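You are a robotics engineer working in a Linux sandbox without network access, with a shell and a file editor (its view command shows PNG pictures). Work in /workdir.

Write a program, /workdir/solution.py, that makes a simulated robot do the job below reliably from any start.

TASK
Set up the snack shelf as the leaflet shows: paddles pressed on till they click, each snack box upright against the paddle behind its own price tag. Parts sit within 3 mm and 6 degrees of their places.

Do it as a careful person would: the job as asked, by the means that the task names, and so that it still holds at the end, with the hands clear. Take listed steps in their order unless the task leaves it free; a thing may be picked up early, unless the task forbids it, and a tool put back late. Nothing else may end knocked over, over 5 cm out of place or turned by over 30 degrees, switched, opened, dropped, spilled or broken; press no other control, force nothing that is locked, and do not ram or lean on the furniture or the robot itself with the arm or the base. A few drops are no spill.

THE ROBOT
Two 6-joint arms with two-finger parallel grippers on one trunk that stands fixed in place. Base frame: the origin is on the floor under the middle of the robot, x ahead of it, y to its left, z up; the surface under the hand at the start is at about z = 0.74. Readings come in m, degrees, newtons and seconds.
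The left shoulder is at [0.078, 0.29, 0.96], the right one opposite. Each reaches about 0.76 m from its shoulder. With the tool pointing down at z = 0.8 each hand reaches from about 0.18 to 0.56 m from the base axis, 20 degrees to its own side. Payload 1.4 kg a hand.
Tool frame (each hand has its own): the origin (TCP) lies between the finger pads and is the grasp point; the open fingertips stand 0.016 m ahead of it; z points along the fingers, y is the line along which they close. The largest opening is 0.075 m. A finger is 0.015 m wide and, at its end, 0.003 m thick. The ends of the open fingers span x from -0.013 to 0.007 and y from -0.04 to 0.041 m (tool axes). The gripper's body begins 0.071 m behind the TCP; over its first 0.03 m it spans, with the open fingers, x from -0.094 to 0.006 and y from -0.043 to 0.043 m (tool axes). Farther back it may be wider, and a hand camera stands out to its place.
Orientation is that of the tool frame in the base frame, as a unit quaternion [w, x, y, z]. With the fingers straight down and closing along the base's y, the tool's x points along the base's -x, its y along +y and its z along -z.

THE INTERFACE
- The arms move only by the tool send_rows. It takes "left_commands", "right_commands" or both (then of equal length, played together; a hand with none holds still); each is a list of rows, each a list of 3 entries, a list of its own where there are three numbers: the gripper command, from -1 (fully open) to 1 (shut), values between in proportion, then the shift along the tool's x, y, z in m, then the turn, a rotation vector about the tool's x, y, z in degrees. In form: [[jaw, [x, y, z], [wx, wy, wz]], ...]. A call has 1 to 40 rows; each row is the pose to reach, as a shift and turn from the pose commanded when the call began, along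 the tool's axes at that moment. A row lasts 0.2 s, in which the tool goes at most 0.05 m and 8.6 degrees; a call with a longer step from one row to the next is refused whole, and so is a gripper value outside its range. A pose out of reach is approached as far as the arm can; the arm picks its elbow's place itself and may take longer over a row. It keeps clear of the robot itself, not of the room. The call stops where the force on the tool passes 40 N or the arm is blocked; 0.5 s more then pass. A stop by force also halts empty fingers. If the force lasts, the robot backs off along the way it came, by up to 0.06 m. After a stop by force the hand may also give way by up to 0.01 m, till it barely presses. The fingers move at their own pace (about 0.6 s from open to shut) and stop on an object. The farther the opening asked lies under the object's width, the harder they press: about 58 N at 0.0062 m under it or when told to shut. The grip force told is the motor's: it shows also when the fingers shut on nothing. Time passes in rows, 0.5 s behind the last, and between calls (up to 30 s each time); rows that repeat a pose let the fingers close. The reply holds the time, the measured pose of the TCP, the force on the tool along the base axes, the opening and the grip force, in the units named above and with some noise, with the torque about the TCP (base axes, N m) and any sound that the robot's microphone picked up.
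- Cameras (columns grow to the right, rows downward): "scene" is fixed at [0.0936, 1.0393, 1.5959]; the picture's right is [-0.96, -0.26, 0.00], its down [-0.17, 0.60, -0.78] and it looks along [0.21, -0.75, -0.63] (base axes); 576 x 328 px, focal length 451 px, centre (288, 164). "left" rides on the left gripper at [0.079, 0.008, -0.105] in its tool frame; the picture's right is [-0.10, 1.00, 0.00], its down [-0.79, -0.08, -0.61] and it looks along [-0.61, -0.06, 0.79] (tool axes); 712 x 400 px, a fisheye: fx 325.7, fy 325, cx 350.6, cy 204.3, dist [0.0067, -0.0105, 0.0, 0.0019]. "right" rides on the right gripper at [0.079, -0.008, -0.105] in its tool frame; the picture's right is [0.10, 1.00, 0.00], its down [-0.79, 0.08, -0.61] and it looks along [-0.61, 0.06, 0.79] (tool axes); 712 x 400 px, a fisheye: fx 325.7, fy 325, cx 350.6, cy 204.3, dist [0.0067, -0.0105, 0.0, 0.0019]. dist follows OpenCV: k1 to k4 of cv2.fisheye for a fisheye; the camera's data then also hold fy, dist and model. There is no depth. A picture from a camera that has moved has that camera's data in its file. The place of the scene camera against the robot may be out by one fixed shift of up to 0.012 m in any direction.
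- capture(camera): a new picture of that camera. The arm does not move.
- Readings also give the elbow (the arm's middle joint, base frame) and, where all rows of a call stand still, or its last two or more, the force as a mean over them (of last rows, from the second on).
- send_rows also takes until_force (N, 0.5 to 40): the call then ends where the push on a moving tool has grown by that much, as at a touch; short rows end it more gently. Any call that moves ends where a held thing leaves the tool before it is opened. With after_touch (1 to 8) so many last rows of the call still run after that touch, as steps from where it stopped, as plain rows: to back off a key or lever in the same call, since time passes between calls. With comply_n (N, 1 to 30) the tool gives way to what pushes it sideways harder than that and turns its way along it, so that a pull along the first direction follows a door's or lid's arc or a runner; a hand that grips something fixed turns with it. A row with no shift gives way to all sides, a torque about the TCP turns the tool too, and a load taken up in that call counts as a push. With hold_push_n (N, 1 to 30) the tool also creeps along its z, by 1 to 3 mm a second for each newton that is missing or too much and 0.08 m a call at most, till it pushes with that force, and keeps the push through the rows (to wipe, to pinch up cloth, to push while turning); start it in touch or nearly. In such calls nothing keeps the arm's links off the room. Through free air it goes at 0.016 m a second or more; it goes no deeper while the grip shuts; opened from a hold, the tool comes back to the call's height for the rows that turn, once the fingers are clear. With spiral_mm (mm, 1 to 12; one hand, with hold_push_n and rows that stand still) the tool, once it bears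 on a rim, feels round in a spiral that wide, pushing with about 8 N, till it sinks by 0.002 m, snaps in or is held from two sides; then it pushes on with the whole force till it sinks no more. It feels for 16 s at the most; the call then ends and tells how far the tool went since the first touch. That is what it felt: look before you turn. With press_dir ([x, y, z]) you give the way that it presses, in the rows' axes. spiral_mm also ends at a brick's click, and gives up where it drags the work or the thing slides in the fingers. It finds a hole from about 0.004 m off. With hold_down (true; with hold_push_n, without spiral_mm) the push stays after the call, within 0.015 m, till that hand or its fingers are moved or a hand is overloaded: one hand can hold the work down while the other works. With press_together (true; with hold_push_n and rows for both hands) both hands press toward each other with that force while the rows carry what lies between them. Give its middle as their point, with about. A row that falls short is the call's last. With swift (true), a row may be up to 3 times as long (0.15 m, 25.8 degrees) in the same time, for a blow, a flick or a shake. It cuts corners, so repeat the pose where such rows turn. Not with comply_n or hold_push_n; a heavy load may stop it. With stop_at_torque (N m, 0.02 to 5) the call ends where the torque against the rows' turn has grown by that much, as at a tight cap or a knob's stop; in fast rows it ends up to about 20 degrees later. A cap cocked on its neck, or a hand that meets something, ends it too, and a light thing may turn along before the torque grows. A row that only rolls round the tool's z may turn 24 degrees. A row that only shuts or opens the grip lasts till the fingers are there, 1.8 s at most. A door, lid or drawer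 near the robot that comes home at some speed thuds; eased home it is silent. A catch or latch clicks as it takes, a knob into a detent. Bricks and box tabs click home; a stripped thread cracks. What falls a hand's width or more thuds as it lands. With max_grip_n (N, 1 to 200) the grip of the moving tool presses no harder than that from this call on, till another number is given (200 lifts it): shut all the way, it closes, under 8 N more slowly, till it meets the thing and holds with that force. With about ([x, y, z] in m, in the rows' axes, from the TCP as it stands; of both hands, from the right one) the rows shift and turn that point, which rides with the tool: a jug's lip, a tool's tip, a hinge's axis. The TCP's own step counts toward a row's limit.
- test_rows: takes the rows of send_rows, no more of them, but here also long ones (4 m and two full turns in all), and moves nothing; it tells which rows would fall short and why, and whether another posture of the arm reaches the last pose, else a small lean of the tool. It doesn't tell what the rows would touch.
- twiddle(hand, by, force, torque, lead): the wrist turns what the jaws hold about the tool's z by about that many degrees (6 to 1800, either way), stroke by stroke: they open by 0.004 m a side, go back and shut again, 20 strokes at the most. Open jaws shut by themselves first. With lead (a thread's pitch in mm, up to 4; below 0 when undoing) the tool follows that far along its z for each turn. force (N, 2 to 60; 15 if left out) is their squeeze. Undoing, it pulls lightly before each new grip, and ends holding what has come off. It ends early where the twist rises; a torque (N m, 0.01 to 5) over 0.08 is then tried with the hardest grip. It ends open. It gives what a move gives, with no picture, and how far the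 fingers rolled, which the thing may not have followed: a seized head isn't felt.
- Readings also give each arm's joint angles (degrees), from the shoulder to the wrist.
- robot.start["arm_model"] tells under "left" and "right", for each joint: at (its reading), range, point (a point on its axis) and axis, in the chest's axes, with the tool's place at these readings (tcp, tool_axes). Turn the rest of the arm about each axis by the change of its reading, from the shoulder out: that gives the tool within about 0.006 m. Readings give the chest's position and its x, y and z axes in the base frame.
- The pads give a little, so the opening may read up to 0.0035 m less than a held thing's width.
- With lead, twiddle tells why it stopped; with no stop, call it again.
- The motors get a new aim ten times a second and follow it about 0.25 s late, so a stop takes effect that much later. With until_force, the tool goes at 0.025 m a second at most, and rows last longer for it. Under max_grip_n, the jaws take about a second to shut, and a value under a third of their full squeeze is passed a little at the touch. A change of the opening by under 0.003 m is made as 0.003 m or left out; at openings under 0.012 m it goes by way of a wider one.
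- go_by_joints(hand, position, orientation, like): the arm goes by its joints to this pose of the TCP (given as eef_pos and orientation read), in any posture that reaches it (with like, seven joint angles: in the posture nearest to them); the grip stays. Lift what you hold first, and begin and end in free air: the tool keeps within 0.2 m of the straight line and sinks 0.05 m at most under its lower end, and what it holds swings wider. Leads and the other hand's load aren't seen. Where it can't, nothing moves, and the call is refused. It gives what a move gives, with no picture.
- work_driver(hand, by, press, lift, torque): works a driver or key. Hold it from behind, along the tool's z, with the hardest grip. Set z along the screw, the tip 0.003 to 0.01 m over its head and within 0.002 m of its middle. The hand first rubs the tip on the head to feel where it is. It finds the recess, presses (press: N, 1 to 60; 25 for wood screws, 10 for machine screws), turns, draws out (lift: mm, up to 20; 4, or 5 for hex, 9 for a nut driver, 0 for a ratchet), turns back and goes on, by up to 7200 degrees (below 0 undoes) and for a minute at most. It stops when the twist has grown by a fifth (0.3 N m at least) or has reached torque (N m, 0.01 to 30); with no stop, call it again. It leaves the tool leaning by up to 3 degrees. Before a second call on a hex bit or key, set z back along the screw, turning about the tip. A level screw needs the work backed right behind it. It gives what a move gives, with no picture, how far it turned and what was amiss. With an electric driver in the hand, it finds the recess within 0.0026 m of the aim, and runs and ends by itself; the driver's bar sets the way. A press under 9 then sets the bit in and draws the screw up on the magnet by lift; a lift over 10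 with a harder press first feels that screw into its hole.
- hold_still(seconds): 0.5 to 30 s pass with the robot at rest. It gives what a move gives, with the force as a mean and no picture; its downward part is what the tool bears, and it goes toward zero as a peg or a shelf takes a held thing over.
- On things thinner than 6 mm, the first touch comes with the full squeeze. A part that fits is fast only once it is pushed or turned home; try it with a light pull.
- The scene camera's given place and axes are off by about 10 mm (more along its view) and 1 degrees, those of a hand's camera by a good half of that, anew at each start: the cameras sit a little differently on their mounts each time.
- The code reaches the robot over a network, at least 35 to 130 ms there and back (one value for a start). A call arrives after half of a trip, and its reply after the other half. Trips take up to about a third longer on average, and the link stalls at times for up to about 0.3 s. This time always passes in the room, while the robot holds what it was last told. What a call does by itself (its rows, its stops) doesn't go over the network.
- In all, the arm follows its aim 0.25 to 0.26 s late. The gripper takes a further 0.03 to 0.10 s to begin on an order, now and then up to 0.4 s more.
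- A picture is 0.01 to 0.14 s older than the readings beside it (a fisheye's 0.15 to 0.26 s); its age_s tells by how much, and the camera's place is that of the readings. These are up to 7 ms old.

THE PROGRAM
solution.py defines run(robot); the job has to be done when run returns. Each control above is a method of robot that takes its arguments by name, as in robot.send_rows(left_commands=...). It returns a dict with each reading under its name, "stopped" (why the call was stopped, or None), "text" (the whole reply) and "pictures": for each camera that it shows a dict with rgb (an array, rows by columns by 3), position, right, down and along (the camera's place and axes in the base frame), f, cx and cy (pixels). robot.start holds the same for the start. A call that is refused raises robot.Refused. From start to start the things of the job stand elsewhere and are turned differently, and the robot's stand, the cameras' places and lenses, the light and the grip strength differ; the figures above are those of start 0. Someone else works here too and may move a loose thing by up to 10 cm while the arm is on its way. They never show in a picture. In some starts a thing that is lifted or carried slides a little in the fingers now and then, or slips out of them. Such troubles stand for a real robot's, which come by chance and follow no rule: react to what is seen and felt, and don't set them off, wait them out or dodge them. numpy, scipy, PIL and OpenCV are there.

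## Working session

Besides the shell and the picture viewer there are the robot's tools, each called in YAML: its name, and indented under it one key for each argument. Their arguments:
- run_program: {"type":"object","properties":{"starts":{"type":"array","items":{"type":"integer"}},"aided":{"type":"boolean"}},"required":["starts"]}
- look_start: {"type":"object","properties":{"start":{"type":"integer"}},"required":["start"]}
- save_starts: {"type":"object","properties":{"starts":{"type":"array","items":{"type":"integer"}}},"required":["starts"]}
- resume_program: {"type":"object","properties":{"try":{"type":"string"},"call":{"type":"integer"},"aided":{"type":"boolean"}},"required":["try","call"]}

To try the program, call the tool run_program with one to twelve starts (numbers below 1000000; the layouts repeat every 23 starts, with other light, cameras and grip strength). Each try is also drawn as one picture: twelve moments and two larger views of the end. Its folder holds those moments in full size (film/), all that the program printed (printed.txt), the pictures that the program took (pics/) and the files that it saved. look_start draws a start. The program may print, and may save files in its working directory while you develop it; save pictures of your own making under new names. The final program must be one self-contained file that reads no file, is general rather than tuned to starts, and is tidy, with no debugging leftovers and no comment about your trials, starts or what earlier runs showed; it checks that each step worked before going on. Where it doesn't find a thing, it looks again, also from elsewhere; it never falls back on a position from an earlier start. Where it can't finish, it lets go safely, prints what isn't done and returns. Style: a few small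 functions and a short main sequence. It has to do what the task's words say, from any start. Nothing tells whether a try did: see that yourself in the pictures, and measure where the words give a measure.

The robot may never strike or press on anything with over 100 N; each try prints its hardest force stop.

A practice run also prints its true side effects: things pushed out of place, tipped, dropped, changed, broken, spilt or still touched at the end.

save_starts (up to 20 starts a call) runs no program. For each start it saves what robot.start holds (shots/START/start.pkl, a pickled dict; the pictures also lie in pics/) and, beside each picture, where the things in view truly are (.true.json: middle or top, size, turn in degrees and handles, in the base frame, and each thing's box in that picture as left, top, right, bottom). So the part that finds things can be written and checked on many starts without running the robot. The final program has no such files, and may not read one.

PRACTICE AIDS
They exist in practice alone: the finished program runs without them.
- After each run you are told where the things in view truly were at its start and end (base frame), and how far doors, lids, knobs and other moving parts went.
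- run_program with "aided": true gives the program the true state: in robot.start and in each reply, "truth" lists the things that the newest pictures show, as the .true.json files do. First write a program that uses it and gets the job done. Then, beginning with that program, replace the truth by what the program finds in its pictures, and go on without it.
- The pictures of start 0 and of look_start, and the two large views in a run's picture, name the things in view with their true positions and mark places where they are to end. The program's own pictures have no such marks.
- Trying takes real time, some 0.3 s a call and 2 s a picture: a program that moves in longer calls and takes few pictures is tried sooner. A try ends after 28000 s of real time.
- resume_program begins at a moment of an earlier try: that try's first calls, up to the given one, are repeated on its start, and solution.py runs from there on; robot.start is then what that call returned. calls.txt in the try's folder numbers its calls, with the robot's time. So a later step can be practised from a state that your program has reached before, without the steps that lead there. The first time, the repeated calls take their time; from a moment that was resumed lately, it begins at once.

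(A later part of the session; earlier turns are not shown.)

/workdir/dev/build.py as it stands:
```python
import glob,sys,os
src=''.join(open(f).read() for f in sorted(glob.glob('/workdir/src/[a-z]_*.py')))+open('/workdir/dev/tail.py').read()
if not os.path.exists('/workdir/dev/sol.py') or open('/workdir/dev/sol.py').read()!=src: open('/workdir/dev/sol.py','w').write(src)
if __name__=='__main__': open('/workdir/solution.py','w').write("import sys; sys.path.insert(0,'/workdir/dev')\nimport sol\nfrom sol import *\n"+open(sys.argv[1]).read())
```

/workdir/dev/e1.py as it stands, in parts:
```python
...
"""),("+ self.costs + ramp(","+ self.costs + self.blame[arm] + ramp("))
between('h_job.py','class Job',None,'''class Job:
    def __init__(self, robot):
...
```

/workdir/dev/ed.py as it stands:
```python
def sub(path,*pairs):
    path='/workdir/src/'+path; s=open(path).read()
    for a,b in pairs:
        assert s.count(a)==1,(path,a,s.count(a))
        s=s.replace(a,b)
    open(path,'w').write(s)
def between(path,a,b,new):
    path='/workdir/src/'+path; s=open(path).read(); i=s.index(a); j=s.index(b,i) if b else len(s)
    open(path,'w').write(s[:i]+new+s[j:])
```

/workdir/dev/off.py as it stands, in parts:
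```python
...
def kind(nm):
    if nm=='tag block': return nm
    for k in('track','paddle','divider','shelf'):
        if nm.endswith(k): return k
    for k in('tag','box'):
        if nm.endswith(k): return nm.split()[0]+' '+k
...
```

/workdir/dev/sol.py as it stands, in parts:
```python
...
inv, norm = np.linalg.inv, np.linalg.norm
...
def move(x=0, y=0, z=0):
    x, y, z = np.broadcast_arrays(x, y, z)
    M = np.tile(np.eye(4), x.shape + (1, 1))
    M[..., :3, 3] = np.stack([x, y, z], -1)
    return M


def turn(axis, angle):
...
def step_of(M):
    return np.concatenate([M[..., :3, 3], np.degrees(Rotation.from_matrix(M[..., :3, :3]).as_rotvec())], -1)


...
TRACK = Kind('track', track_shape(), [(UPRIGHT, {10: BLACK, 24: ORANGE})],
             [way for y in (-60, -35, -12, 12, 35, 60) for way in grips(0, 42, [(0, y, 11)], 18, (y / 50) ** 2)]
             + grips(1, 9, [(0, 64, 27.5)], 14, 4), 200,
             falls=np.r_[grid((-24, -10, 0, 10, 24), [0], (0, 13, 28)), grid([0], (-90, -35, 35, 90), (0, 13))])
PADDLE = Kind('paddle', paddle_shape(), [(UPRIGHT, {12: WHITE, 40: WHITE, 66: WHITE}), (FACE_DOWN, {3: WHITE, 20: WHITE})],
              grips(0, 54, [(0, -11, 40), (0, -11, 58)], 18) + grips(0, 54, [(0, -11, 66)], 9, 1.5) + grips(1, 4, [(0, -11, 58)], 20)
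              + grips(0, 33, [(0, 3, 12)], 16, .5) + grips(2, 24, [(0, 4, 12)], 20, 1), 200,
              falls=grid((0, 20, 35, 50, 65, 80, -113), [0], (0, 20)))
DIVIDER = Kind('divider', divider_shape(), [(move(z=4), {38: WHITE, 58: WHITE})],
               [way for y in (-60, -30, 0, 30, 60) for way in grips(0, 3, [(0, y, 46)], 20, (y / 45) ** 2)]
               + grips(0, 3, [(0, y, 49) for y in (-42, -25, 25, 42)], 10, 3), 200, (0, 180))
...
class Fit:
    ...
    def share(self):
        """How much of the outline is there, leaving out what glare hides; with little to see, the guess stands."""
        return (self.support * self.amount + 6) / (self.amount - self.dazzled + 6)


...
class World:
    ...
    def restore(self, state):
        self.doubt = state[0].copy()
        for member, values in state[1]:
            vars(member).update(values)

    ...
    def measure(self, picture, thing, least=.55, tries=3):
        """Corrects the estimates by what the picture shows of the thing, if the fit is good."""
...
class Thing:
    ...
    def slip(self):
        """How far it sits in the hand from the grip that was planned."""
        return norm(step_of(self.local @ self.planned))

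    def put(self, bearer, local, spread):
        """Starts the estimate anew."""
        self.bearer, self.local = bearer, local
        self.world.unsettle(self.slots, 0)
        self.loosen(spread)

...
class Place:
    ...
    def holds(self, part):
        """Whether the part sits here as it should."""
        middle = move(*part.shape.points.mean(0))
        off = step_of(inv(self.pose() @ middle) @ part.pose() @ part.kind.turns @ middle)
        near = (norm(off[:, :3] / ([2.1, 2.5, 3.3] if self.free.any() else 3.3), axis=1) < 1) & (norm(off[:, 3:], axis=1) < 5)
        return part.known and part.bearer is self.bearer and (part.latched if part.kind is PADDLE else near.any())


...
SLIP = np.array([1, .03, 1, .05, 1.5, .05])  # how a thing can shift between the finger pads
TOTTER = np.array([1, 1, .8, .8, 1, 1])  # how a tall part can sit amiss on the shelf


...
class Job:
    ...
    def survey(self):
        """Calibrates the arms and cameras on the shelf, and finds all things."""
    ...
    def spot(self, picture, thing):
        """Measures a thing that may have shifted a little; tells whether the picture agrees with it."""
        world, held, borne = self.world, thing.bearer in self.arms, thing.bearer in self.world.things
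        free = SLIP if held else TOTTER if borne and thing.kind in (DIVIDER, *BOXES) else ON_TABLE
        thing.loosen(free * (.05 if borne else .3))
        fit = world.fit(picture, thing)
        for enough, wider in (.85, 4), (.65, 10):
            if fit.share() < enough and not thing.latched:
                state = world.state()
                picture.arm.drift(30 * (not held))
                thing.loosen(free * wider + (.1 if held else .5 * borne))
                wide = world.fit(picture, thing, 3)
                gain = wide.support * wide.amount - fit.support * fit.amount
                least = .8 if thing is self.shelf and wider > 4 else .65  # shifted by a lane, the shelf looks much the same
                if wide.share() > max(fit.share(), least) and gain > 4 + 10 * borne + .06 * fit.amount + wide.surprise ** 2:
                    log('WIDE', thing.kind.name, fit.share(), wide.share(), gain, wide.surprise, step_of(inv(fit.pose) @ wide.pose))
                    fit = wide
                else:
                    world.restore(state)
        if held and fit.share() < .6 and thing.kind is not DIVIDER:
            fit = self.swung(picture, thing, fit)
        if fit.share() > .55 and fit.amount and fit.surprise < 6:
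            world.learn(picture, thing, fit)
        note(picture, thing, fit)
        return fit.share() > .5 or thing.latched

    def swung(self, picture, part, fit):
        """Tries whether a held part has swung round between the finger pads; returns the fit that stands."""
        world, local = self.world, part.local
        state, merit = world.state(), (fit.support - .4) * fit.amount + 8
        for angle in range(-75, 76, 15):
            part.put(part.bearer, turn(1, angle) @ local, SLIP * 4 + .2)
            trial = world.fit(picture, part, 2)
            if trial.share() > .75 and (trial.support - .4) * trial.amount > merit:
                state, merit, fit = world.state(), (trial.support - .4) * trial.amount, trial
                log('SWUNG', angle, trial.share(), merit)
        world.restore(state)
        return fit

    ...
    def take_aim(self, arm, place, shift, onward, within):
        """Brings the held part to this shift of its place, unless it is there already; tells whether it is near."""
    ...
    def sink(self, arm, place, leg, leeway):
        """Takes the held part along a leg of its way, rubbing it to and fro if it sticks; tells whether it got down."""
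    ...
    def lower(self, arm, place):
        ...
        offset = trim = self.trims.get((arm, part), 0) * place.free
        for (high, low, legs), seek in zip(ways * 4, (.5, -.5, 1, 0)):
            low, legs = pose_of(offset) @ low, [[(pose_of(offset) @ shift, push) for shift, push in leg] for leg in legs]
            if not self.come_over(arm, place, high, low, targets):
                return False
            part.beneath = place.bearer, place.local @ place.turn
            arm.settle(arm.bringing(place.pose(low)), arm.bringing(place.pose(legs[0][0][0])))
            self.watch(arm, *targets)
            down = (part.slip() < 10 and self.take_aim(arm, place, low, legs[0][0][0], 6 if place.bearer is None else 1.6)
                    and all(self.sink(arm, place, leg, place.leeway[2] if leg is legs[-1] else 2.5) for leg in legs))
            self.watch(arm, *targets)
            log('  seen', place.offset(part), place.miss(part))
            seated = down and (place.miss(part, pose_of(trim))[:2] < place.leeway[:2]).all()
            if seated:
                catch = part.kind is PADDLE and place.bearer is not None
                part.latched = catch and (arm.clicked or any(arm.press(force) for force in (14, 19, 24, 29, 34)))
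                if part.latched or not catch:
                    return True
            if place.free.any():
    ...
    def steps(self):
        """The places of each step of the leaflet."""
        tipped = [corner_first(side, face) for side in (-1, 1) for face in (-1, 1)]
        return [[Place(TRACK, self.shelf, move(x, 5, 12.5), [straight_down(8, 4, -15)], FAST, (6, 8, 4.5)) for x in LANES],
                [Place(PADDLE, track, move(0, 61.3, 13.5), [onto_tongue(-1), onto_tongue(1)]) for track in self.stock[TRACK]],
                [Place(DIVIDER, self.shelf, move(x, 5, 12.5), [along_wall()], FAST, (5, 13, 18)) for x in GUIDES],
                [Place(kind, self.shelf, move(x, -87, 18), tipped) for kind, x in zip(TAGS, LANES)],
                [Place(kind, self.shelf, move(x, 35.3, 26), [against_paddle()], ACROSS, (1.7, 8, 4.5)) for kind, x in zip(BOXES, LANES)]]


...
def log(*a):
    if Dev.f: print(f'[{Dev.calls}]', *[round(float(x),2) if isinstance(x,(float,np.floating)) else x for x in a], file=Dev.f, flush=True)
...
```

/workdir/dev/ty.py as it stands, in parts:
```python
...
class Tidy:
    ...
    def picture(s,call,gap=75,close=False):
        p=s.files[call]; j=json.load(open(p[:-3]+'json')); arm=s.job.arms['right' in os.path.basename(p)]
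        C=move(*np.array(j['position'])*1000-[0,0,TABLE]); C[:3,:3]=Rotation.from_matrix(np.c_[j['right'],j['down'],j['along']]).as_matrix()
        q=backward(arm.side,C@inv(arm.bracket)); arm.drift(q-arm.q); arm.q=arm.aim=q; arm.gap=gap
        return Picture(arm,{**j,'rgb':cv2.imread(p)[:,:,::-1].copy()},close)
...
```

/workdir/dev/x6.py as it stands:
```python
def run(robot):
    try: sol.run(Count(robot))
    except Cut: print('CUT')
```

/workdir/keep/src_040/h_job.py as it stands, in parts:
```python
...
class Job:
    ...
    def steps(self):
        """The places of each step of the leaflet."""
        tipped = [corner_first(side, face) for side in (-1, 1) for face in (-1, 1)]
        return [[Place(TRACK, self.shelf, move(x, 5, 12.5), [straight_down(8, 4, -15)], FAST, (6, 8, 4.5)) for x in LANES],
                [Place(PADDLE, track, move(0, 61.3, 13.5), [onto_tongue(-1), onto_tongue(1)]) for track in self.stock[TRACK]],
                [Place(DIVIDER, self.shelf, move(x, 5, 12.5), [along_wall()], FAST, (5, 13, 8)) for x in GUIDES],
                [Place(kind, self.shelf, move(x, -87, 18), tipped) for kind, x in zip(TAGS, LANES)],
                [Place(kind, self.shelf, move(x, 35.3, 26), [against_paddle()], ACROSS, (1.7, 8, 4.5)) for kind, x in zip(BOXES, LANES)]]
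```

```bash
cd /workdir; cat src/b_shape.py src/f_arm.py
```

```text
# ---------------------------------------------------------------- what the things look like

NONE, BARE, GLARE, DARK, LIGHT, BLACK, GREY, WHITE, WOOD, ORANGE, YELLOW, RED, GREEN = range(13)


def rect(a0, a1, b0, b1):
    return [(a0, b0), (a1, b0), (a1, b1), (a0, b1)]


def arc(a, b, radius, angles):
    return [(a + radius * np.cos(t), b + radius * np.sin(t)) for t in np.radians(angles)]


def prism(outline, low, high, colour, axis=2, crease=0., rounding=.5):
    """Edges as (start, end, one face's normal, the other's, (colour, weight as a crease, rounding))."""
    corners = np.array(outline, float)
    sides = np.roll(corners, -1, 0) - corners
    normals = np.insert(unit(sides[:, ::-1] * [1, -1]), axis, 0, 1)
    up, look, edges = np.eye(3)[axis], (colour, crease, rounding), []
    for i, (a, b) in enumerate(zip(np.insert(corners, axis, 0, 1), np.insert(corners + sides, axis, 0, 1))):
        edges += [(a + up * low, b + up * low, normals[i], -up, look),
                  (a + up * high, b + up * high, normals[i], up, look),
                  (a + up * low, a + up * high, normals[i], normals[i - 1], look)]
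    return edges


def block(box, colour, **more):
    return prism(rect(*box[:4]), *box[4:], colour, **more)


def mark(outline, level, colour, axis=2, side=1):
    """The outline of a hole or a print on a face."""
    return [(a, b, out, np.eye(3)[axis] * side, (colour, -1, 0))
            for a, b, out, _, _ in prism(outline, level, level, colour, axis)[::3]]


class Shape:
    """Solid boxes, and points along the edges that a camera can see."""

    def __init__(self, boxes, edges, spacing=2.5):
        self.boxes = np.array(boxes, float).reshape(-1, 3, 2)
        self.corners = np.array([grid(*box) for box in self.boxes])
        edges = np.array(edges, float)
        counts = np.maximum(1, norm(edges[:, 1] - edges[:, 0], axis=1) // spacing).astype(int)
        start, end, first, second, look = np.repeat(edges, counts, 0).transpose(1, 0, 2)
        points = start + (end - start) * np.concatenate([(np.arange(n) + .5) / n for n in counts])[:, None]
        a, b, c = [depth_in(points + .2 * way, self.boxes).max(1) > 0
                   for way in (first - second, second - first, first + second)]
        real = (look[:, 1] < 0) | ~((a | b) & ~c | a & b)
        self.points, self.along = points[real], unit(end - start)[real]
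        self.first, self.second = first[real], second[real]
        self.colour, self.crease, self.rounding = look[real, 0].astype(int), look[real, 1], look[real, 2]

    def outline(self, eye, pick=slice(None)):
        """Edge points as seen from eye: where they are, the way out of the thing, weight and colour."""
        points, first, second, crease = self.points[pick], self.first[pick], self.second[pick], self.crease[pick]
        sight = unit(eye[..., None, :] - points)
        one, two, painted = (sight * first).sum(-1), (sight * second).sum(-1), crease < 0
        corner = np.where(painted[:, None], first, first + second)
        out = unit(np.cross(self.along[pick], sight))
        out *= np.sign((out * corner).sum(-1, keepdims=True))
        rim = (one * two < 0) & ~painted
        weight = np.where(painted, two > .25, np.where(rim, 1, (one > 0) * crease))
        points = points + self.rounding[pick, None] * np.where(rim[..., None], out - corner, -.3 * corner)
        return points, out, weight, self.colour[pick] * (rim | painted)


def depth_in(points, boxes):
    """How deep each point lies in each box; negative outside."""
    return np.minimum(points[..., None, :] - boxes[..., 0], boxes[..., 1] - points[..., None, :]).min(-1)


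LANES, GUIDES = (-90, 0, 90), (-45, 45)


def shelf_shape():
    boxes = [(-136.85, 136.85, *rest) for rest in [(-94, 93.8, 2.4, 12.5), (-94, -79.8, 2.4, 30), (89.6, 93.8, 2.4, 70)]]
    boxes += [(-136.85, -133.8, -79.8, 89.6, 2.4, 39.9), (133.8, 136.85, -79.8, 89.6, 2.4, 39.9)]
    edges = [edge for box in boxes for edge in block(box, NONE)]
    for x, rest in itertools.product(GUIDES, [(82.7, 89.6, 12.5, 49), (-79.8, -72.4, 12.5, 33.4)]):
        boxes.append((x - 5.22, x + 5.22, *rest))
        edges += [edge for edge in block(boxes[-1], DARK, rounding=0) if edge[0][0] == edge[1][0]]
    for x in LANES:
        edges += mark(rect(x - 25.64, x + 25.64, -89.53, -84.53), 30, DARK)  # the tag's slot
        edges += mark(rect(x - 12.1, x + 12.1, 11.9, 26.9), -94, LIGHT, 1, -1)  # the lane's label
        for y in -57, 35:  # the pins
            edges += prism(arc(x, y, 4.2, range(0, 360, 45)), 12.5, 15, NONE, rounding=0)
    return Shape(boxes, edges)


def track_shape():
    body, tongue = (-21, 21, -80, 80, 0, 13.5), (-10.3, 10.3, 59.5, 69, 12.5, 30)
    edges = block(body, DARK, rounding=.6) + block(tongue, ORANGE, rounding=1)
    for y in -62.2, 30.4:  # the holes
        edges += mark(arc(0, y, 4.9, range(0, 360, 36)), 13.5, DARK)
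    for x in 10.75, -13.27:  # the stripes
        edges += mark(rect(x, x + 2.52, -78, 50.6), 13.5, LIGHT)
    return Shape([body, tongue], edges)


def paddle_shape():
    plate, socket = (-27, 27, -13, -8.7, 0, 75), (-16.5, 16.5, -9.7, 13, 0, 24)
    return Shape([plate, socket], block(plate, WHITE, rounding=1) + block(socket, WHITE, crease=.5, rounding=1))


def divider_shape():
    outline = [(-84, 0), (84, 0)] + arc(70, 48, 14, (0, 30, 60, 90)) + arc(-70, 48, 14, (90, 120, 150, 180))
    return Shape([(-1.5, 1.5, -84, 84, 0, 54), (-1.5, 1.5, -76, 76, 0, 62)], prism(outline, -1.5, 1.5, WHITE, 0))


def leaflet_shape(half=212, depth=162, height=281):
    lean = move(z=2) @ turn(0, np.degrees(np.arctan2(height, depth)))
    edges = [(*carry(lean, np.array([a, b])), lean[:3, :3] @ out, lean[:3, :3] @ face, look)
             for a, b, out, face, look in mark(rect(-half, half, 0, np.hypot(depth, height)), 0, WHITE)]
    return Shape([(-half, half, depth * t, depth + 10, 0, height * t) for t in np.linspace(.04, 1, 9)], edges, 6)


def plain_shape(colour, *boxes, **more):
    return Shape(boxes, [edge for box in boxes for edge in block(box, colour, **more)])


def grips(axis, width, points, spare, cost=0):
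    """Ways to close on this width along an axis of a thing, from all sides: (tool pose, width, opening, cost)."""
    across = [turn(2, 90), np.eye(4), turn(0, 90)][axis]
    return [(move(*point) @ across @ turn(2, flip) @ turn(1, tilt) @ move(-2, 0, -8), width, min(75, width + spare), cost)
            for point in points for flip in (0, 180) for tilt in np.arange(0, 360, 7.5)]


class Kind:
    """A kind of thing: its shape, the ways it rests with the colour at some heights, and the ways to grip it.

    Falls are the ways it may come to lie after a mishap: pitch, roll and height above the table.
    """

    def __init__(self, name, shape, rests, ways=(), force=0, turns=(0,), falls=()):
        self.name, self.shape, self.rests, self.force, self.turns = name, shape, rests, force, turn(2, turns)
        self.falls = [self.fallen(turn(0, pitch) @ turn(1, roll), height) for pitch, roll, height in falls]
        if ways:
            self.grips, self.widths, self.openings, self.costs = map(np.array, zip(*ways))

    def fallen(self, tipped, height):
        rest, points = move(z=height - carry(tipped, self.shape.corners)[..., 2].min()) @ tipped, self.shape.points
        return rest, {carry(rest, points[abs(points[:, 2] - level) < 7])[:, 2].mean(): colour for level, colour in self.rests[0][1].items()}


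UPRIGHT, FACE_DOWN = np.eye(4), move(0, 37.5, 13) @ turn(0, 90)
COLOURS = {'yellow': YELLOW, 'red': RED, 'green': GREEN}
SHELF = Kind('shelf', shelf_shape(), [(UPRIGHT, {8: GREY}), (UPRIGHT, {8: NONE})])
LEAFLET = Kind('leaflet', leaflet_shape(), [(UPRIGHT, {8: WHITE})])
RACK = Kind('rack', plain_shape(WOOD, (-35, 35, -60, 60, 0, 4), (-35, 35, -60, -42, 0, 20), (-35, 35, 42, 60, 0, 20), rounding=1),
            [(UPRIGHT, {3: WOOD, 18: WOOD})], turns=(0, 180))
BLOCK = Kind('tag block', plain_shape(WOOD, (-34, 34, -48, 48, 0, 14), rounding=1), [(UPRIGHT, {12: WOOD})], turns=(0, 180))
HOLDERS = RACK, BLOCK
TRACK = Kind('track', track_shape(), [(UPRIGHT, {10: BLACK, 24: ORANGE})],
             [way for y in (-60, -35, -12, 12, 35, 60) for way in grips(0, 42, [(0, y, 11)], 18, (y / 50) ** 2)]
             + grips(1, 9, [(0, 64, 27.5)], 14, 4), 200,
             falls=np.r_[grid((-24, -10, 0, 10, 24), [0], (0, 13, 28)), grid([0], (-90, -35, 35, 90), (0, 13))])
PADDLE = Kind('paddle', paddle_shape(), [(UPRIGHT, {12: WHITE, 40: WHITE, 66: WHITE}), (FACE_DOWN, {3: WHITE, 20: WHITE})],
              grips(0, 54, [(0, -11, 40), (0, -11, 58)], 18) + grips(0, 54, [(0, -11, 66)], 9, 1.5) + grips(1, 4, [(0, -11, 58)], 20)
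              + grips(0, 33, [(0, 3, 12)], 16, .5) + grips(2, 24, [(0, 4, 12)], 20, 1), 200,
              falls=grid((0, 20, 35, 50, 65, 80, -113), [0], (0, 20)))
DIVIDER = Kind('divider', divider_shape(), [(move(z=4), {38: WHITE, 58: WHITE})],
               [way for y in (-60, -30, 0, 30, 60) for way in grips(0, 3, [(0, y, 46)], 20, (y / 45) ** 2)]
               + grips(0, 3, [(0, y, 49) for y in (-42, -25, 25, 42)], 10, 3), 200, (0, 180))
TAGS = [Kind(name + ' tag', plain_shape(colour, (-25, 25, -2, 2, 0, 34)), [(move(z=4), {22: colour, 33: colour})],
             grips(0, 50, [(0, 0, 29)], 18) + grips(1, 4, [(0, 0, 29)], 16, 3), 20, (0, 180)) for name, colour in COLOURS.items()]
BOXES = [Kind(name + ' box', plain_shape(colour, (-33, 33, -18, 18, 0, 95), crease=.5, rounding=.7), [(UPRIGHT, {60: colour, 90: colour})],
              grips(0, 66, [(0, 0, 74)], 9) + grips(1, 36, [(0, 0, 87)], 16, 1), 10, (0, 180)) for name, colour in COLOURS.items()]


# ---------------------------------------------------------------- keeping clear

TRUNK = (-300, 162, -700, 700, 0, 188)


class Obstacles:
    """Upright columns round boxes; since they reach down to the table, what clears them also does so higher up."""

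    def __init__(self, solids):
        frames, halves, tops = [], [], []
        for pose, boxes in solids:
            axis = pose[:3, abs(pose[2, :3]).argmin()]
            frame = flat(*pose[:2, 3], np.degrees(np.arctan2(axis[1], axis[0])))
            for box in boxes:
                corners = carry(inv(frame) @ pose, grid(*box))
                low, high = corners.min(0), corners.max(0)
                frames.append(inv(frame @ move(*(low + high)[:2] / 2)))
                halves.append((high - low)[:2] / 2)
                tops.append(high[2])
        self.frames, self.halves, self.tops = np.array(frames), np.array(halves), np.array(tops)

    def distance(self, points, pick=slice(None)):
        frames = self.frames[pick]
        aside = abs(np.einsum('...j,kij->...ki', points[..., :2], frames[:, :2, :2], optimize=True) + frames[:, :2, 3]) - self.halves[pick]
        above = points[..., 2:] - self.tops[pick]
        return np.sqrt((np.maximum(aside, 0) ** 2).sum(-1) + np.maximum(above, 0) ** 2) + np.minimum(np.maximum(aside.max(-1), above), 0)

    def clearance(self, poses, balls):
        """The least distance of the balls from the columns and the table, for each pose."""
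        points = carry(poses, balls[..., :3])
        middles = points.mean(-2)
        near = (self.distance(middles) < norm(points - middles[..., None, :], axis=-1).max() + 60).any(0)
        apart = self.distance(points, near).min(-1, initial=1000)
        return (np.minimum(apart, points[..., 2]) - balls[..., 3]).min(-1)


def solids_round(arm, but):
    """All that the arm must keep clear of: the things, the trunk, and the other arm where it is parked."""
    parked = (0, 340, *sorted((-arm.side * 360, -arm.side * 700)), 0, 500)
    return arm.world.solids(np.eye(4), but) + [(np.eye(4), np.reshape([TRUNK, parked], (-1, 3, 2)))]


# ---------------------------------------------------------------- moving

# How far the aim has to lead a joint against its friction, when it turns down and when it turns up.
SLACK = np.array([[-.6, -2.1, -1.25, -1.1, -1, -.85], [.6, 1.35, .9, 1.05, 1.05, .85]])
PLAY = np.array([.22, .3, .35, .35, .4, .5])  # turning a joint back by less than this does more harm than good
RUN_UP = np.array([.6, .8, .9, .9, .9, .9])
STIFFNESS = np.radians([80, 80, 80, 10, 10, 10])  # N m for each degree of lead
BEND = np.array([0, -.49, 1, -.51, 0, 0])  # bends a stretched elbow and leaves the tool about where it is


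class Missing(Exception):
    """A thing is not where it was thought to be."""


class Arm(Linkage):
    def __init__(self, robot, world, name):
        super().__init__(world, name, robot.start)
        self.robot, self.slack, self.opening, self.held, self.squeeze = robot, SLACK.copy(), 75, None, 200
        self.way, self.reply, self.clicked, self.grasp = np.zeros(6), robot.start, False, 0

    def angles(self):
        """The joint readings less what the links give under the motors' push."""
        return self.q + self.errors[GIVE] * np.clip(self.aim - self.q, -2, 2)

    def relax(self):
        self.way = np.zeros(6)
        self.send([self.angles()] * 2)

    def take_in(self, reply):
        before, self.reply = self.q, reply
        self.clicked |= any(word in str(reply.get('heard')) for word in ('snap', 'click'))
        self.read(reply)
        self.drift(self.q - before)

    def resume(self):
        """Sets the commanded pose to the aim outright, which rows, being relative, cannot do."""
        self.aim = self.aim.clip(LOW, HIGH)
        tool = forward(self.side, self.aim)
        with contextlib.suppress(self.robot.Refused):
            self.take_in(self.robot.go_by_joints(
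                hand=self.name, position=((tool[:3, 3] + [0, 0, TABLE]) / 1000).tolist(),
                orientation=np.roll(Rotation.from_matrix(tool[:3, :3]).as_quat(), 1).tolist(), like=np.insert(self.aim, 2, 0).tolist()))

    def send(self, aims):
        """Runs through these joint aims; tells whether it got to their end."""
        rows = [self.aim]
        for aim in np.clip(aims, LOW, HIGH):
            poses = forward(self.side, np.linspace(rows[-1], aim, 9))
            steps = step_of(inv(poses[:-1]) @ poses[1:]) * 8
            count = int(max(norm(steps[:, :3], axis=1).max() / 46, norm(steps[:, 3:], axis=1).max() / 8)) + 1
            rows += list(np.linspace(rows[-1], aim, count + 1)[1:])
        for first in range(1, len(rows), 40):
            some = np.array(rows[first:first + 40])
            steps = step_of(inv(forward(self.side, self.aim)) @ forward(self.side, some))
            commands = [[1 - self.opening / 37.5, (step[:3] / 1000).tolist(), step[3:].tolist()] for step in steps]
            self.take_in(self.robot.send_rows(**{self.name + '_commands': commands}, max_grip_n=self.squeeze))
            self.aim = some[-1]
            if self.reply['stopped'] or 'out of reach' in self.reply['text']:
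                self.way, self.aim = np.zeros(6), self.q
                for arm in self.world.members[:2]:
                    arm.resume()
                self.check_grip()
                return False
        return True

    def check_grip(self):
        if self.held and self.gap < self.grasp - 1:
            self.grasp = 0
            self.set_fingers(0, self.squeeze)
            self.grasp = self.gap
            if self.gap < 1:
                part, self.held = self.held, None
                raise Missing(part)

    def follow(self, path, free=False, pace=.7):
        """Moves through these joint readings, leading each joint by its friction; in free air it learns that anew.

        The wrist lags more than the other joints, so it turns by only pace a row.
        """
        aims, run, start = [], np.zeros(6), self.angles()
        for end in [q for a, b in zip([start, *path], path) for q in np.linspace(a, b, int(abs(b - a)[3:5].max() / pace) + 2)[1:]]:
            way = np.where(abs(end - start) > PLAY, np.sign(end - start), self.way)
            lead = np.where(way > 0, self.slack[1], self.slack[0]) * abs(way)
            aims += [start + lead] * int((way != self.way).any()) + [end + lead]
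            run, self.way = run * (way == self.way) + way * (end - start), way
            start = np.where(way * (end - start) > 0, end, start)
        done, miss = self.send(aims + aims[-1:]), self.angles() - end
        if done and free and abs(miss).max() < 1.2:
            share = np.where(self.way == [[-1], [1]], .4, .25) * (run > .8 * RUN_UP) * ((BEND == 0) | (end[2] > 50))
            self.slack = (self.slack - share * miss.clip(-.6, .6)).clip(SLACK - .9, SLACK + .9)
        if done and free and abs(miss).max() > 1.8: log('EVENT miss', miss)  # DEV
        log('   moved', miss * 10, self.way, end[2], self.reply[self.name + '_wrist_force'])
        return done

    def joints_along(self, tools):
        """Joint readings for these poses; where the wrist is at a limit, the tool leans rather than miss the point."""
        leaning = self.poses_at(self.joints_for(tools).clip(LOW + 2, HIGH - [1.5, 1.5, 1.5, 4, 1.5, 1.5]))
        leaning[..., 3] = tools[..., 3]
        q = self.joints_for(leaning)
        return (q + np.maximum(30 - q[..., 2:3], 0) * BEND).clip(LOW + 2, HIGH - 1.5)

    def slide(self, tools, pace=12):
        """Moves on straight lines through these poses, by pace a row."""
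        path = [self.pose()]
        for tool in tools:
            way = step_of(inv(path[-1]) @ tool)
            count = int(max(norm(way[:3]), norm(way[3:])) / pace) + 1
            path += list(path[-1] @ pose_of(np.linspace(0 * way, way, count + 1)[1:]))
        return self.follow(self.joints_along(np.array(path[1:])))

    def lift(self, height, pace=12):
        return self.slide([move(z=height) @ self.pose()], pace)

    def room_at(self, tools):
        """Degrees to spare at these poses, by the readings and in truth."""
        q = self.joints_for(tools)
        return np.minimum(room(q), room(q + self.errors[OFFSET]) + 1)

    def bringing(self, pose):
        """The tool's pose at which the held part has this pose."""
        return pose @ inv(self.held.local)

    def balls(self):
        load = carry(self.held.local, self.held.shape.points[::6]) if self.held else np.zeros((0, 3))
        return np.vstack([hand_balls(self.side, max(self.gap, self.opening)), np.pad(load, ((0, 0), (0, 1)))])

    def travel(self, tool):
        """Goes up, across and down, on the lowest way that keeps well clear."""
        start, balls, obstacles, ways = self.pose(), self.balls(), Obstacles(solids_round(self, self.held)), []
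        for extra in (-1000, 0, 25, 50, 80, 120, 170):
            top = max(start[2, 3], tool[2, 3]) + extra
            up, down = [self.joints_along(move(z=np.linspace(0, max(top - end[2, 3], 0), 5)) @ end) for end in (start, tool)]
            across = np.linspace(up[-1], down[-1], 30)
            clear = obstacles.clearance(self.poses_at(across), balls)
            wanted = np.minimum(22, np.minimum(*[clear[end] + norm(across - across[end], axis=1) for end in (0, -1)]) - 2)
            rise, sink = [*up[1:], up[-1]] * int(top > start[2, 3]), [down[-1], *down[:0:-1]] * int(top > tool[2, 3])
            between = list(np.linspace(up[-1], down[-1], int(abs(down[-1] - up[-1])[2] / 10) + 2)[1:-1])
            ways.append((min(0, (clear - wanted).min()) - max(extra, 0) / 100, rise + between + sink + [down[0]]))
            if (clear > wanted).all():
                break
        *path, goal = [self.angles(), *max(ways, key=lambda way: way[0])[1]]
        back = path[-1] - goal
        easing = [goal + back * left / abs(back).max() for left in (2.5, .8) if abs(back).max() > 1.5 * left]
        return self.follow(path[1:] + easing + [goal], free=True, pace=np.inf)

    def settle(self, tool, onward):
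        """Comes to the pose with every joint turning the way it will go on turning toward the next pose."""
        goal, then = self.joints_along(np.array([tool, onward]))
        way = np.where(abs(then - goal) > .2, np.sign(then - goal), 1)
        back = goal - way * np.maximum(abs(then - goal) * 9 / norm((onward - tool)[:3, 3]), RUN_UP)
        first = np.where(way * (self.angles() - back) > 0, np.minimum(way * back, way * self.angles() - PLAY - .05) * way, back)
        rows = int(norm((tool - self.pose())[:3, 3]) / 12) + 2
        return self.follow([*np.linspace(self.angles(), first, rows)[1:], first, *np.linspace(first, goal, 4)[1:]], free=True)

    def lead_for(self, force):
        """The lead of the joints at which the held part's foot pushes with this force."""
        places = (self.poses_at(self.angles() + np.eye(7, 6, -1) * .01) @ self.held.local)[:, :3, 3]
        return np.degrees((places[1:] - places[0]) @ force) / 10 / STIFFNESS

    def guide(self, poses, forces):
        """Takes the held part through these poses, pushing with these forces where it meets something."""
        q = self.joints_along(self.bringing(np.array(poses)))
        return self.slide(self.poses_at(q + [self.lead_for(force) for force in forces]), 2.5)

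    def press(self, force):
        """Pushes the held part straight down and eases off again; tells whether something clicked."""
        forces = [*np.linspace(3, force, 5), *[force] * 3, *np.linspace(force, 3, 5), 2, 2]
        self.way = np.zeros(6)
        self.send(self.angles() + np.outer(forces, self.lead_for([0, 0, -1])))
        return self.clicked

    def set_fingers(self, opening, squeeze=200):
        self.opening, self.squeeze = opening, squeeze
        self.send([self.aim] * 3)

    def look(self, close_up=False):
        return Picture(self, self.robot.capture(camera=self.name)['pictures'][self.name], close_up)
```

```bash
cd /workdir; cat > /tmp/e.py <<'EOF'
from ed import *
sub('h_job.py',
("""        if held and fit.share() < .6 and thing.kind is not DIVIDER:
            fit = self.swung(picture, thing, fit)
""","""        if held and fit.share() < .6 and thing.kind is not DIVIDER:
            fit = self.rival(picture, thing, fit, SWUNG @ thing.local, SLIP * 4 + .2)
        if borne and fit.share() < .75 and thing.kind is DIVIDER:
            seat = move(*thing.local[:3, 3])
            fit = self.rival(picture, thing, fit, [seat @ ON_RAIL @ inv(seat) @ thing.local], [2, 3, 1, 1, 3, 1.5])
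"""),
("""    def swung(self, picture, part, fit):
        \"\"\"Tries whether a held part has swung round between the finger pads; returns the fit that stands.\"\"\"
        world, local = self.world, part.local
        state, merit = world.state(), (fit.support - .4) * fit.amount + 8
        for angle in range(-75, 76, 15):
            part.put(part.bearer, turn(1, angle) @ local, SLIP * 4 + .2)
            trial = world.fit(picture, part, 2)
""","""    def rival(self, picture, part, fit, poses, spread):
        \"\"\"Tries whether the part rather has one of these poses on its bearer; returns the fit that stands.\"\"\"
        world = self.world
        state, merit = world.state(), (fit.support - .4) * fit.amount + 8
        for pose in poses:
            part.put(part.bearer, pose, spread)
            trial = world.fit(picture, part, 3)
"""),
("log('SWUNG', angle, trial.share(), merit)","log('RIVAL', part.kind.name, trial.share(), merit)"),
("""TOTTER = np.array([1, 1, .8, .8, 1, 1])  # how a tall part can sit amiss on the shelf
""","""SWUNG = turn(1, np.arange(-75, 76, 15))  # how it can swing round between them
TOTTER = np.array([1, 1, .8, .8, 1, 1])  # how a tall part can sit amiss on the shelf
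ON_RAIL = move(0, 74) @ turn(0, -6) @ move(0, -84)  # a divider that rests on the front rail instead of in its guides
"""),
("""            down = (part.slip() < 10 and self.take_aim(arm, place, low, legs[0][0][0], 6 if place.bearer is None else 1.6)
                    and all(self.sink(arm, place, leg, place.leeway[2] if leg is legs[-1] else 2.5) for leg in legs))
""","""            leeway = place.leeway[2] + 10 * (part.kind is DIVIDER and not seek)  # last try: it may have slid down in the fingers unseen
            down = (part.slip() < 10 and self.take_aim(arm, place, low, legs[0][0][0], 6 if place.bearer is None else 1.6)
                    and all(self.sink(arm, place, leg, leeway if leg is legs[-1] else 2.5) for leg in legs))
"""),
("FAST, (5, 13, 18))","FAST, (5, 13, 8))"),
)
EOF
dev/py /tmp/e.py; dev/py build.py x6.py; cat > /tmp/t.py <<'EOF'
from ty import *
import sol,sys
sol.log=lambda *a: print('   ',*[np.round(x,2) if not isinstance(x,str) else x for x in a]) if a[0] in('RIVAL','WIDE') else None
T=Tidy('046_start200'); P=T.survey(True); job=T.job; S=job.steps()
for goals in S[:3]:
    for g,t in zip(goals,job.stock[goals[0].kind]): t.put(g.bearer,g.local,np.ones(6)*.35); t.known=True; t.latched=g.kind is PADDLE
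D=job.stock[DIVIDER]
for c in 221,225:
    if c in T.files: job.spot(T.picture(c,75,True),job.shelf)
state=job.world.state(); ims=[]
for c,who in (267,0),(363,0),(363,1),(365,0),(365,1),(367,0),(367,1):
    job.world.restore(state); D[1].known=c>300
    p=T.picture(c,14,True); job.spot(p,job.shelf); job.spot(p,job.shelf)
    for t in job.stock[TRACK]+job.stock[PADDLE]: job.world.measure(p,t,.75,1)
    t=D[who]; f0=job.world.fit(p,t); s1=job.world.state(); b=t.local
    print(c,who,'plain %.2f n%d'%(f0.share(),f0.amount))
    ok=job.spot(p,t); print('   ',ok,step_of(inv(b)@t.local), S[2][who].holds(t))
EOF
dev/py /tmp/t.py; cp keep/solution_046.py solution.py
```

```text
267 0 plain 0.67 n71
    RIVAL divider 0.94 43.31
    True [-1.7 -9.2  9.  -5.5 -0.2  1.1] False
363 0 plain 0.50 n107
    RIVAL divider 0.95 57.8
    True [ 0.  -9.5  8.8 -6.   0.   0. ] False
363 1 plain 1.00 n82
    True [-0.1 -0.   0.   0.1 -0.2  0.1] True
365 0 plain 0.53 n62
    RIVAL divider 0.88 31.81
    True [ 0.  -9.5  8.8 -6.   0.   0. ] False
365 1 plain 0.99 n61
    True [-0.  -0.  -0.   0.  -0.2  0. ] True
367 0 plain 0.57 n38
    RIVAL divider 0.81 15.89
    True [-5.5 -9.6  8.8 -6.  -0.5  0.7] False
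367 1 plain 0.98 n60
    True [-0.1  0.   0.  -0.   0.4 -0.1] True
```

```bash
cd /workdir; grep -n "def note" -A14 dev/tail.py; grep -n "def checkpoint" -A16 dev/tail.py; ls runs | tail -40 | tr '\n' ' '; ls runs/042_start97; grep -n "divider" runs/042_start97/printed.txt | head -30
```

```text
17:def note(p,t,F):
18-    if not Dev.f: return
19-    if p is not Dev.pic: Dev.pic,Dev.fits=p,[]
20-    Dev.fits.append(F); cv2.imwrite(f'o{Dev.calls:04}.jpg',overlay(p,Dev.fits)[:,:,::-1],[1,80])
21-    log('    fit',t.kind.name,f'{F.support:.2f} n{F.amount:.0f} s{F.surprise:.1f}')
22-    pickle.dump((Dev.calls,t.kind.name,t.bearer is p.arm,p.arm.name,p.gap,p.arm.mount(),p.arm.table_colour,p.focal,p.centre,p.dist,F.guess,F.doubt,F.others,F.pose,F.support),open('obs.pkl','ab'))
23-def show_stock(job,pictures):
24-    if not Dev.f: return
25-    for k,ts in job.stock.items():
26-        for t in ts: log('STOCK',k.name,*((t.pose()[:3,3],round(yaw_of(t.pose())),np.array(t.note)*100) if t in job.world.things else ['MISSING']))
27-    for a in job.arms: log('ERR',a.errors[OFFSET],a.errors[SAG],a.errors[GIVE],a.errors[BASE],a.errors[MOUNT])
28-class P(pickle.Pickler):
29-    def persistent_id(s,o): return 'robot' if isinstance(o,Count) else ('kind',o.name) if isinstance(o,Kind) and o in STOCK else None
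30-def checkpoint(*state):
31-    if not Dev.f: return
30:def checkpoint(*state):
31-    if not Dev.f: return
32-    for a in state[0].arms: a.reply={k:v for k,v in a.reply.items() if k!='pictures'}
33-    P(open(f'c{Dev.calls:04}.pkl','wb')).dump(state); log('CHECKPOINT')
34-def recall(path,robot):
35-    class U(pickle.Unpickler):
36-        def persistent_load(s,i): return robot if i=='robot' else [k for k in STOCK if k.name==i[1]][0]
37-        def find_class(s,m,n): return globals()[n] if n in globals() and not m.startswith('numpy') else super().find_class(m,n)
38-    Dev.calls=int(path[-8:-4]); return U(open(path,'rb')).load()
39-class Cut(BaseException): pass
40-class Count:
41-    def __init__(s,r): s._r,s.start,s.Refused=r,r.start,r.Refused; Dev.f=open('log.txt','w'); pickle.dump(r.start,open('start.pkl','wb'))
42-    def __getattr__(s,n):
43-        def g(**k):
44-            Dev.t0=Dev.t0 or time.time()
45-            if Dev.calls>=Dev.limit or time.time()-Dev.t0>Dev.secs: log('CUT OFF'); raise Cut()
46-            Dev.calls+=1; r=getattr(s._r,n)(**k); Dev.truth=r.get('truth') or Dev.truth
036_start51 036_start52 036_start53 036_start61 037_start46 038_start48 038_start59 038_start66 038_start67 038_start68 039_start74 039_start76 039_start78 039_start79 039_start80 039_start81 039_start87 040_start74 040_start80 041_start0 041_start1 041_start13 041_start44 041_start5 041_start6 042_start101 042_start103 042_start104 042_start74 042_start80 042_start97 043_start80 044_start104 045_start104 046_start200 046_start201 046_start202 046_start203 046_start204 046_start205 c0044.pkl
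c0053.pkl
c0063.pkl
c0072.pkl
c0084.pkl
c0099.pkl
c0109.pkl
c0120.pkl
c0130.pkl
c0141.pkl
c0151.pkl
c0176.pkl
c0184.pkl
c0198.pkl
c0206.pkl
c0230.pkl
c0238.pkl
c0252.pkl
c0266.pkl
c0276.pkl
c0284.pkl
c0302.pkl
c0310.pkl
c0322.pkl
c0330.pkl
c0347.pkl
c0355.pkl
c0369.pkl
c0377.pkl
c0391.pkl
c0399.pkl
c0414.pkl
c0423.pkl
c0438.pkl
c0448.pkl
c0462.pkl
c0471.pkl
calls.pkl
calls.txt
film
film.png
log.txt
o0047.jpg
o0049.jpg
o0053.jpg
o0055.jpg
o0057.jpg
o0059.jpg
o0063.jpg
o0066.jpg
o0068.jpg
o0072.jpg
o0074.jpg
o0076.jpg
o0080.jpg
o0084.jpg
o0087.jpg
o0089.jpg
o0091.jpg
o0093.jpg
o0095.jpg
o0099.jpg
o0101.jpg
o0103.jpg
o0105.jpg
o0109.jpg
o0112.jpg
o0114.jpg
o0116.jpg
o0120.jpg
o0122.jpg
o0124.jpg
o0126.jpg
o0130.jpg
o0133.jpg
o0135.jpg
o0137.jpg
o0141.jpg
o0143.jpg
o0145.jpg
o0147.jpg
o0151.jpg
o0154.jpg
o0156.jpg
o0178.jpg
o0180.jpg
o0184.jpg
o0186.jpg
o0188.jpg
o0190.jpg
o0194.jpg
o0196.jpg
o0198.jpg
o0200.jpg
o0202.jpg
o0206.jpg
o0208.jpg
o0211.jpg
o0216.jpg
o0219.jpg
o0221.jpg
o0223.jpg
o0230.jpg
o0232.jpg
o0234.jpg
o0238.jpg
o0240.jpg
o0242.jpg
o0245.jpg
o0252.jpg
o0254.jpg
o0256.jpg
o0258.jpg
o0260.jpg
o0262.jpg
o0266.jpg
o0268.jpg
o0270.jpg
o0272.jpg
o0276.jpg
o0278.jpg
o0280.jpg
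o0284.jpg
o0286.jpg
o0288.jpg
o0292.jpg
o0298.jpg
o0300.jpg
o0302.jpg
o0304.jpg
o0306.jpg
o0310.jpg
o0312.jpg
o0314.jpg
o0318.jpg
o0322.jpg
o0324.jpg
o0326.jpg
o0330.jpg
o0332.jpg
o0334.jpg
o0339.jpg
o0343.jpg
o0345.jpg
o0347.jpg
o0349.jpg
o0351.jpg
o0355.jpg
o0357.jpg
o0359.jpg
o0365.jpg
o0369.jpg
o0371.jpg
o0373.jpg
o0377.jpg
o0379.jpg
o0382.jpg
o0387.jpg
o0391.jpg
o0393.jpg
o0395.jpg
o0399.jpg
o0401.jpg
o0403.jpg
o0406.jpg
o0410.jpg
o0412.jpg
o0414.jpg
o0417.jpg
o0419.jpg
o0423.jpg
o0426.jpg
o0432.jpg
o0434.jpg
o0438.jpg
o0440.jpg
o0442.jpg
o0444.jpg
o0448.jpg
o0451.jpg
o0455.jpg
o0458.jpg
o0462.jpg
o0465.jpg
o0467.jpg
o0471.jpg
o0474.jpg
o0478.jpg
o0481.jpg
o0485.jpg
o0487.jpg
o0489.jpg
o0491.jpg
obs.pkl
pics
printed.txt
solution.py
start.pkl
```

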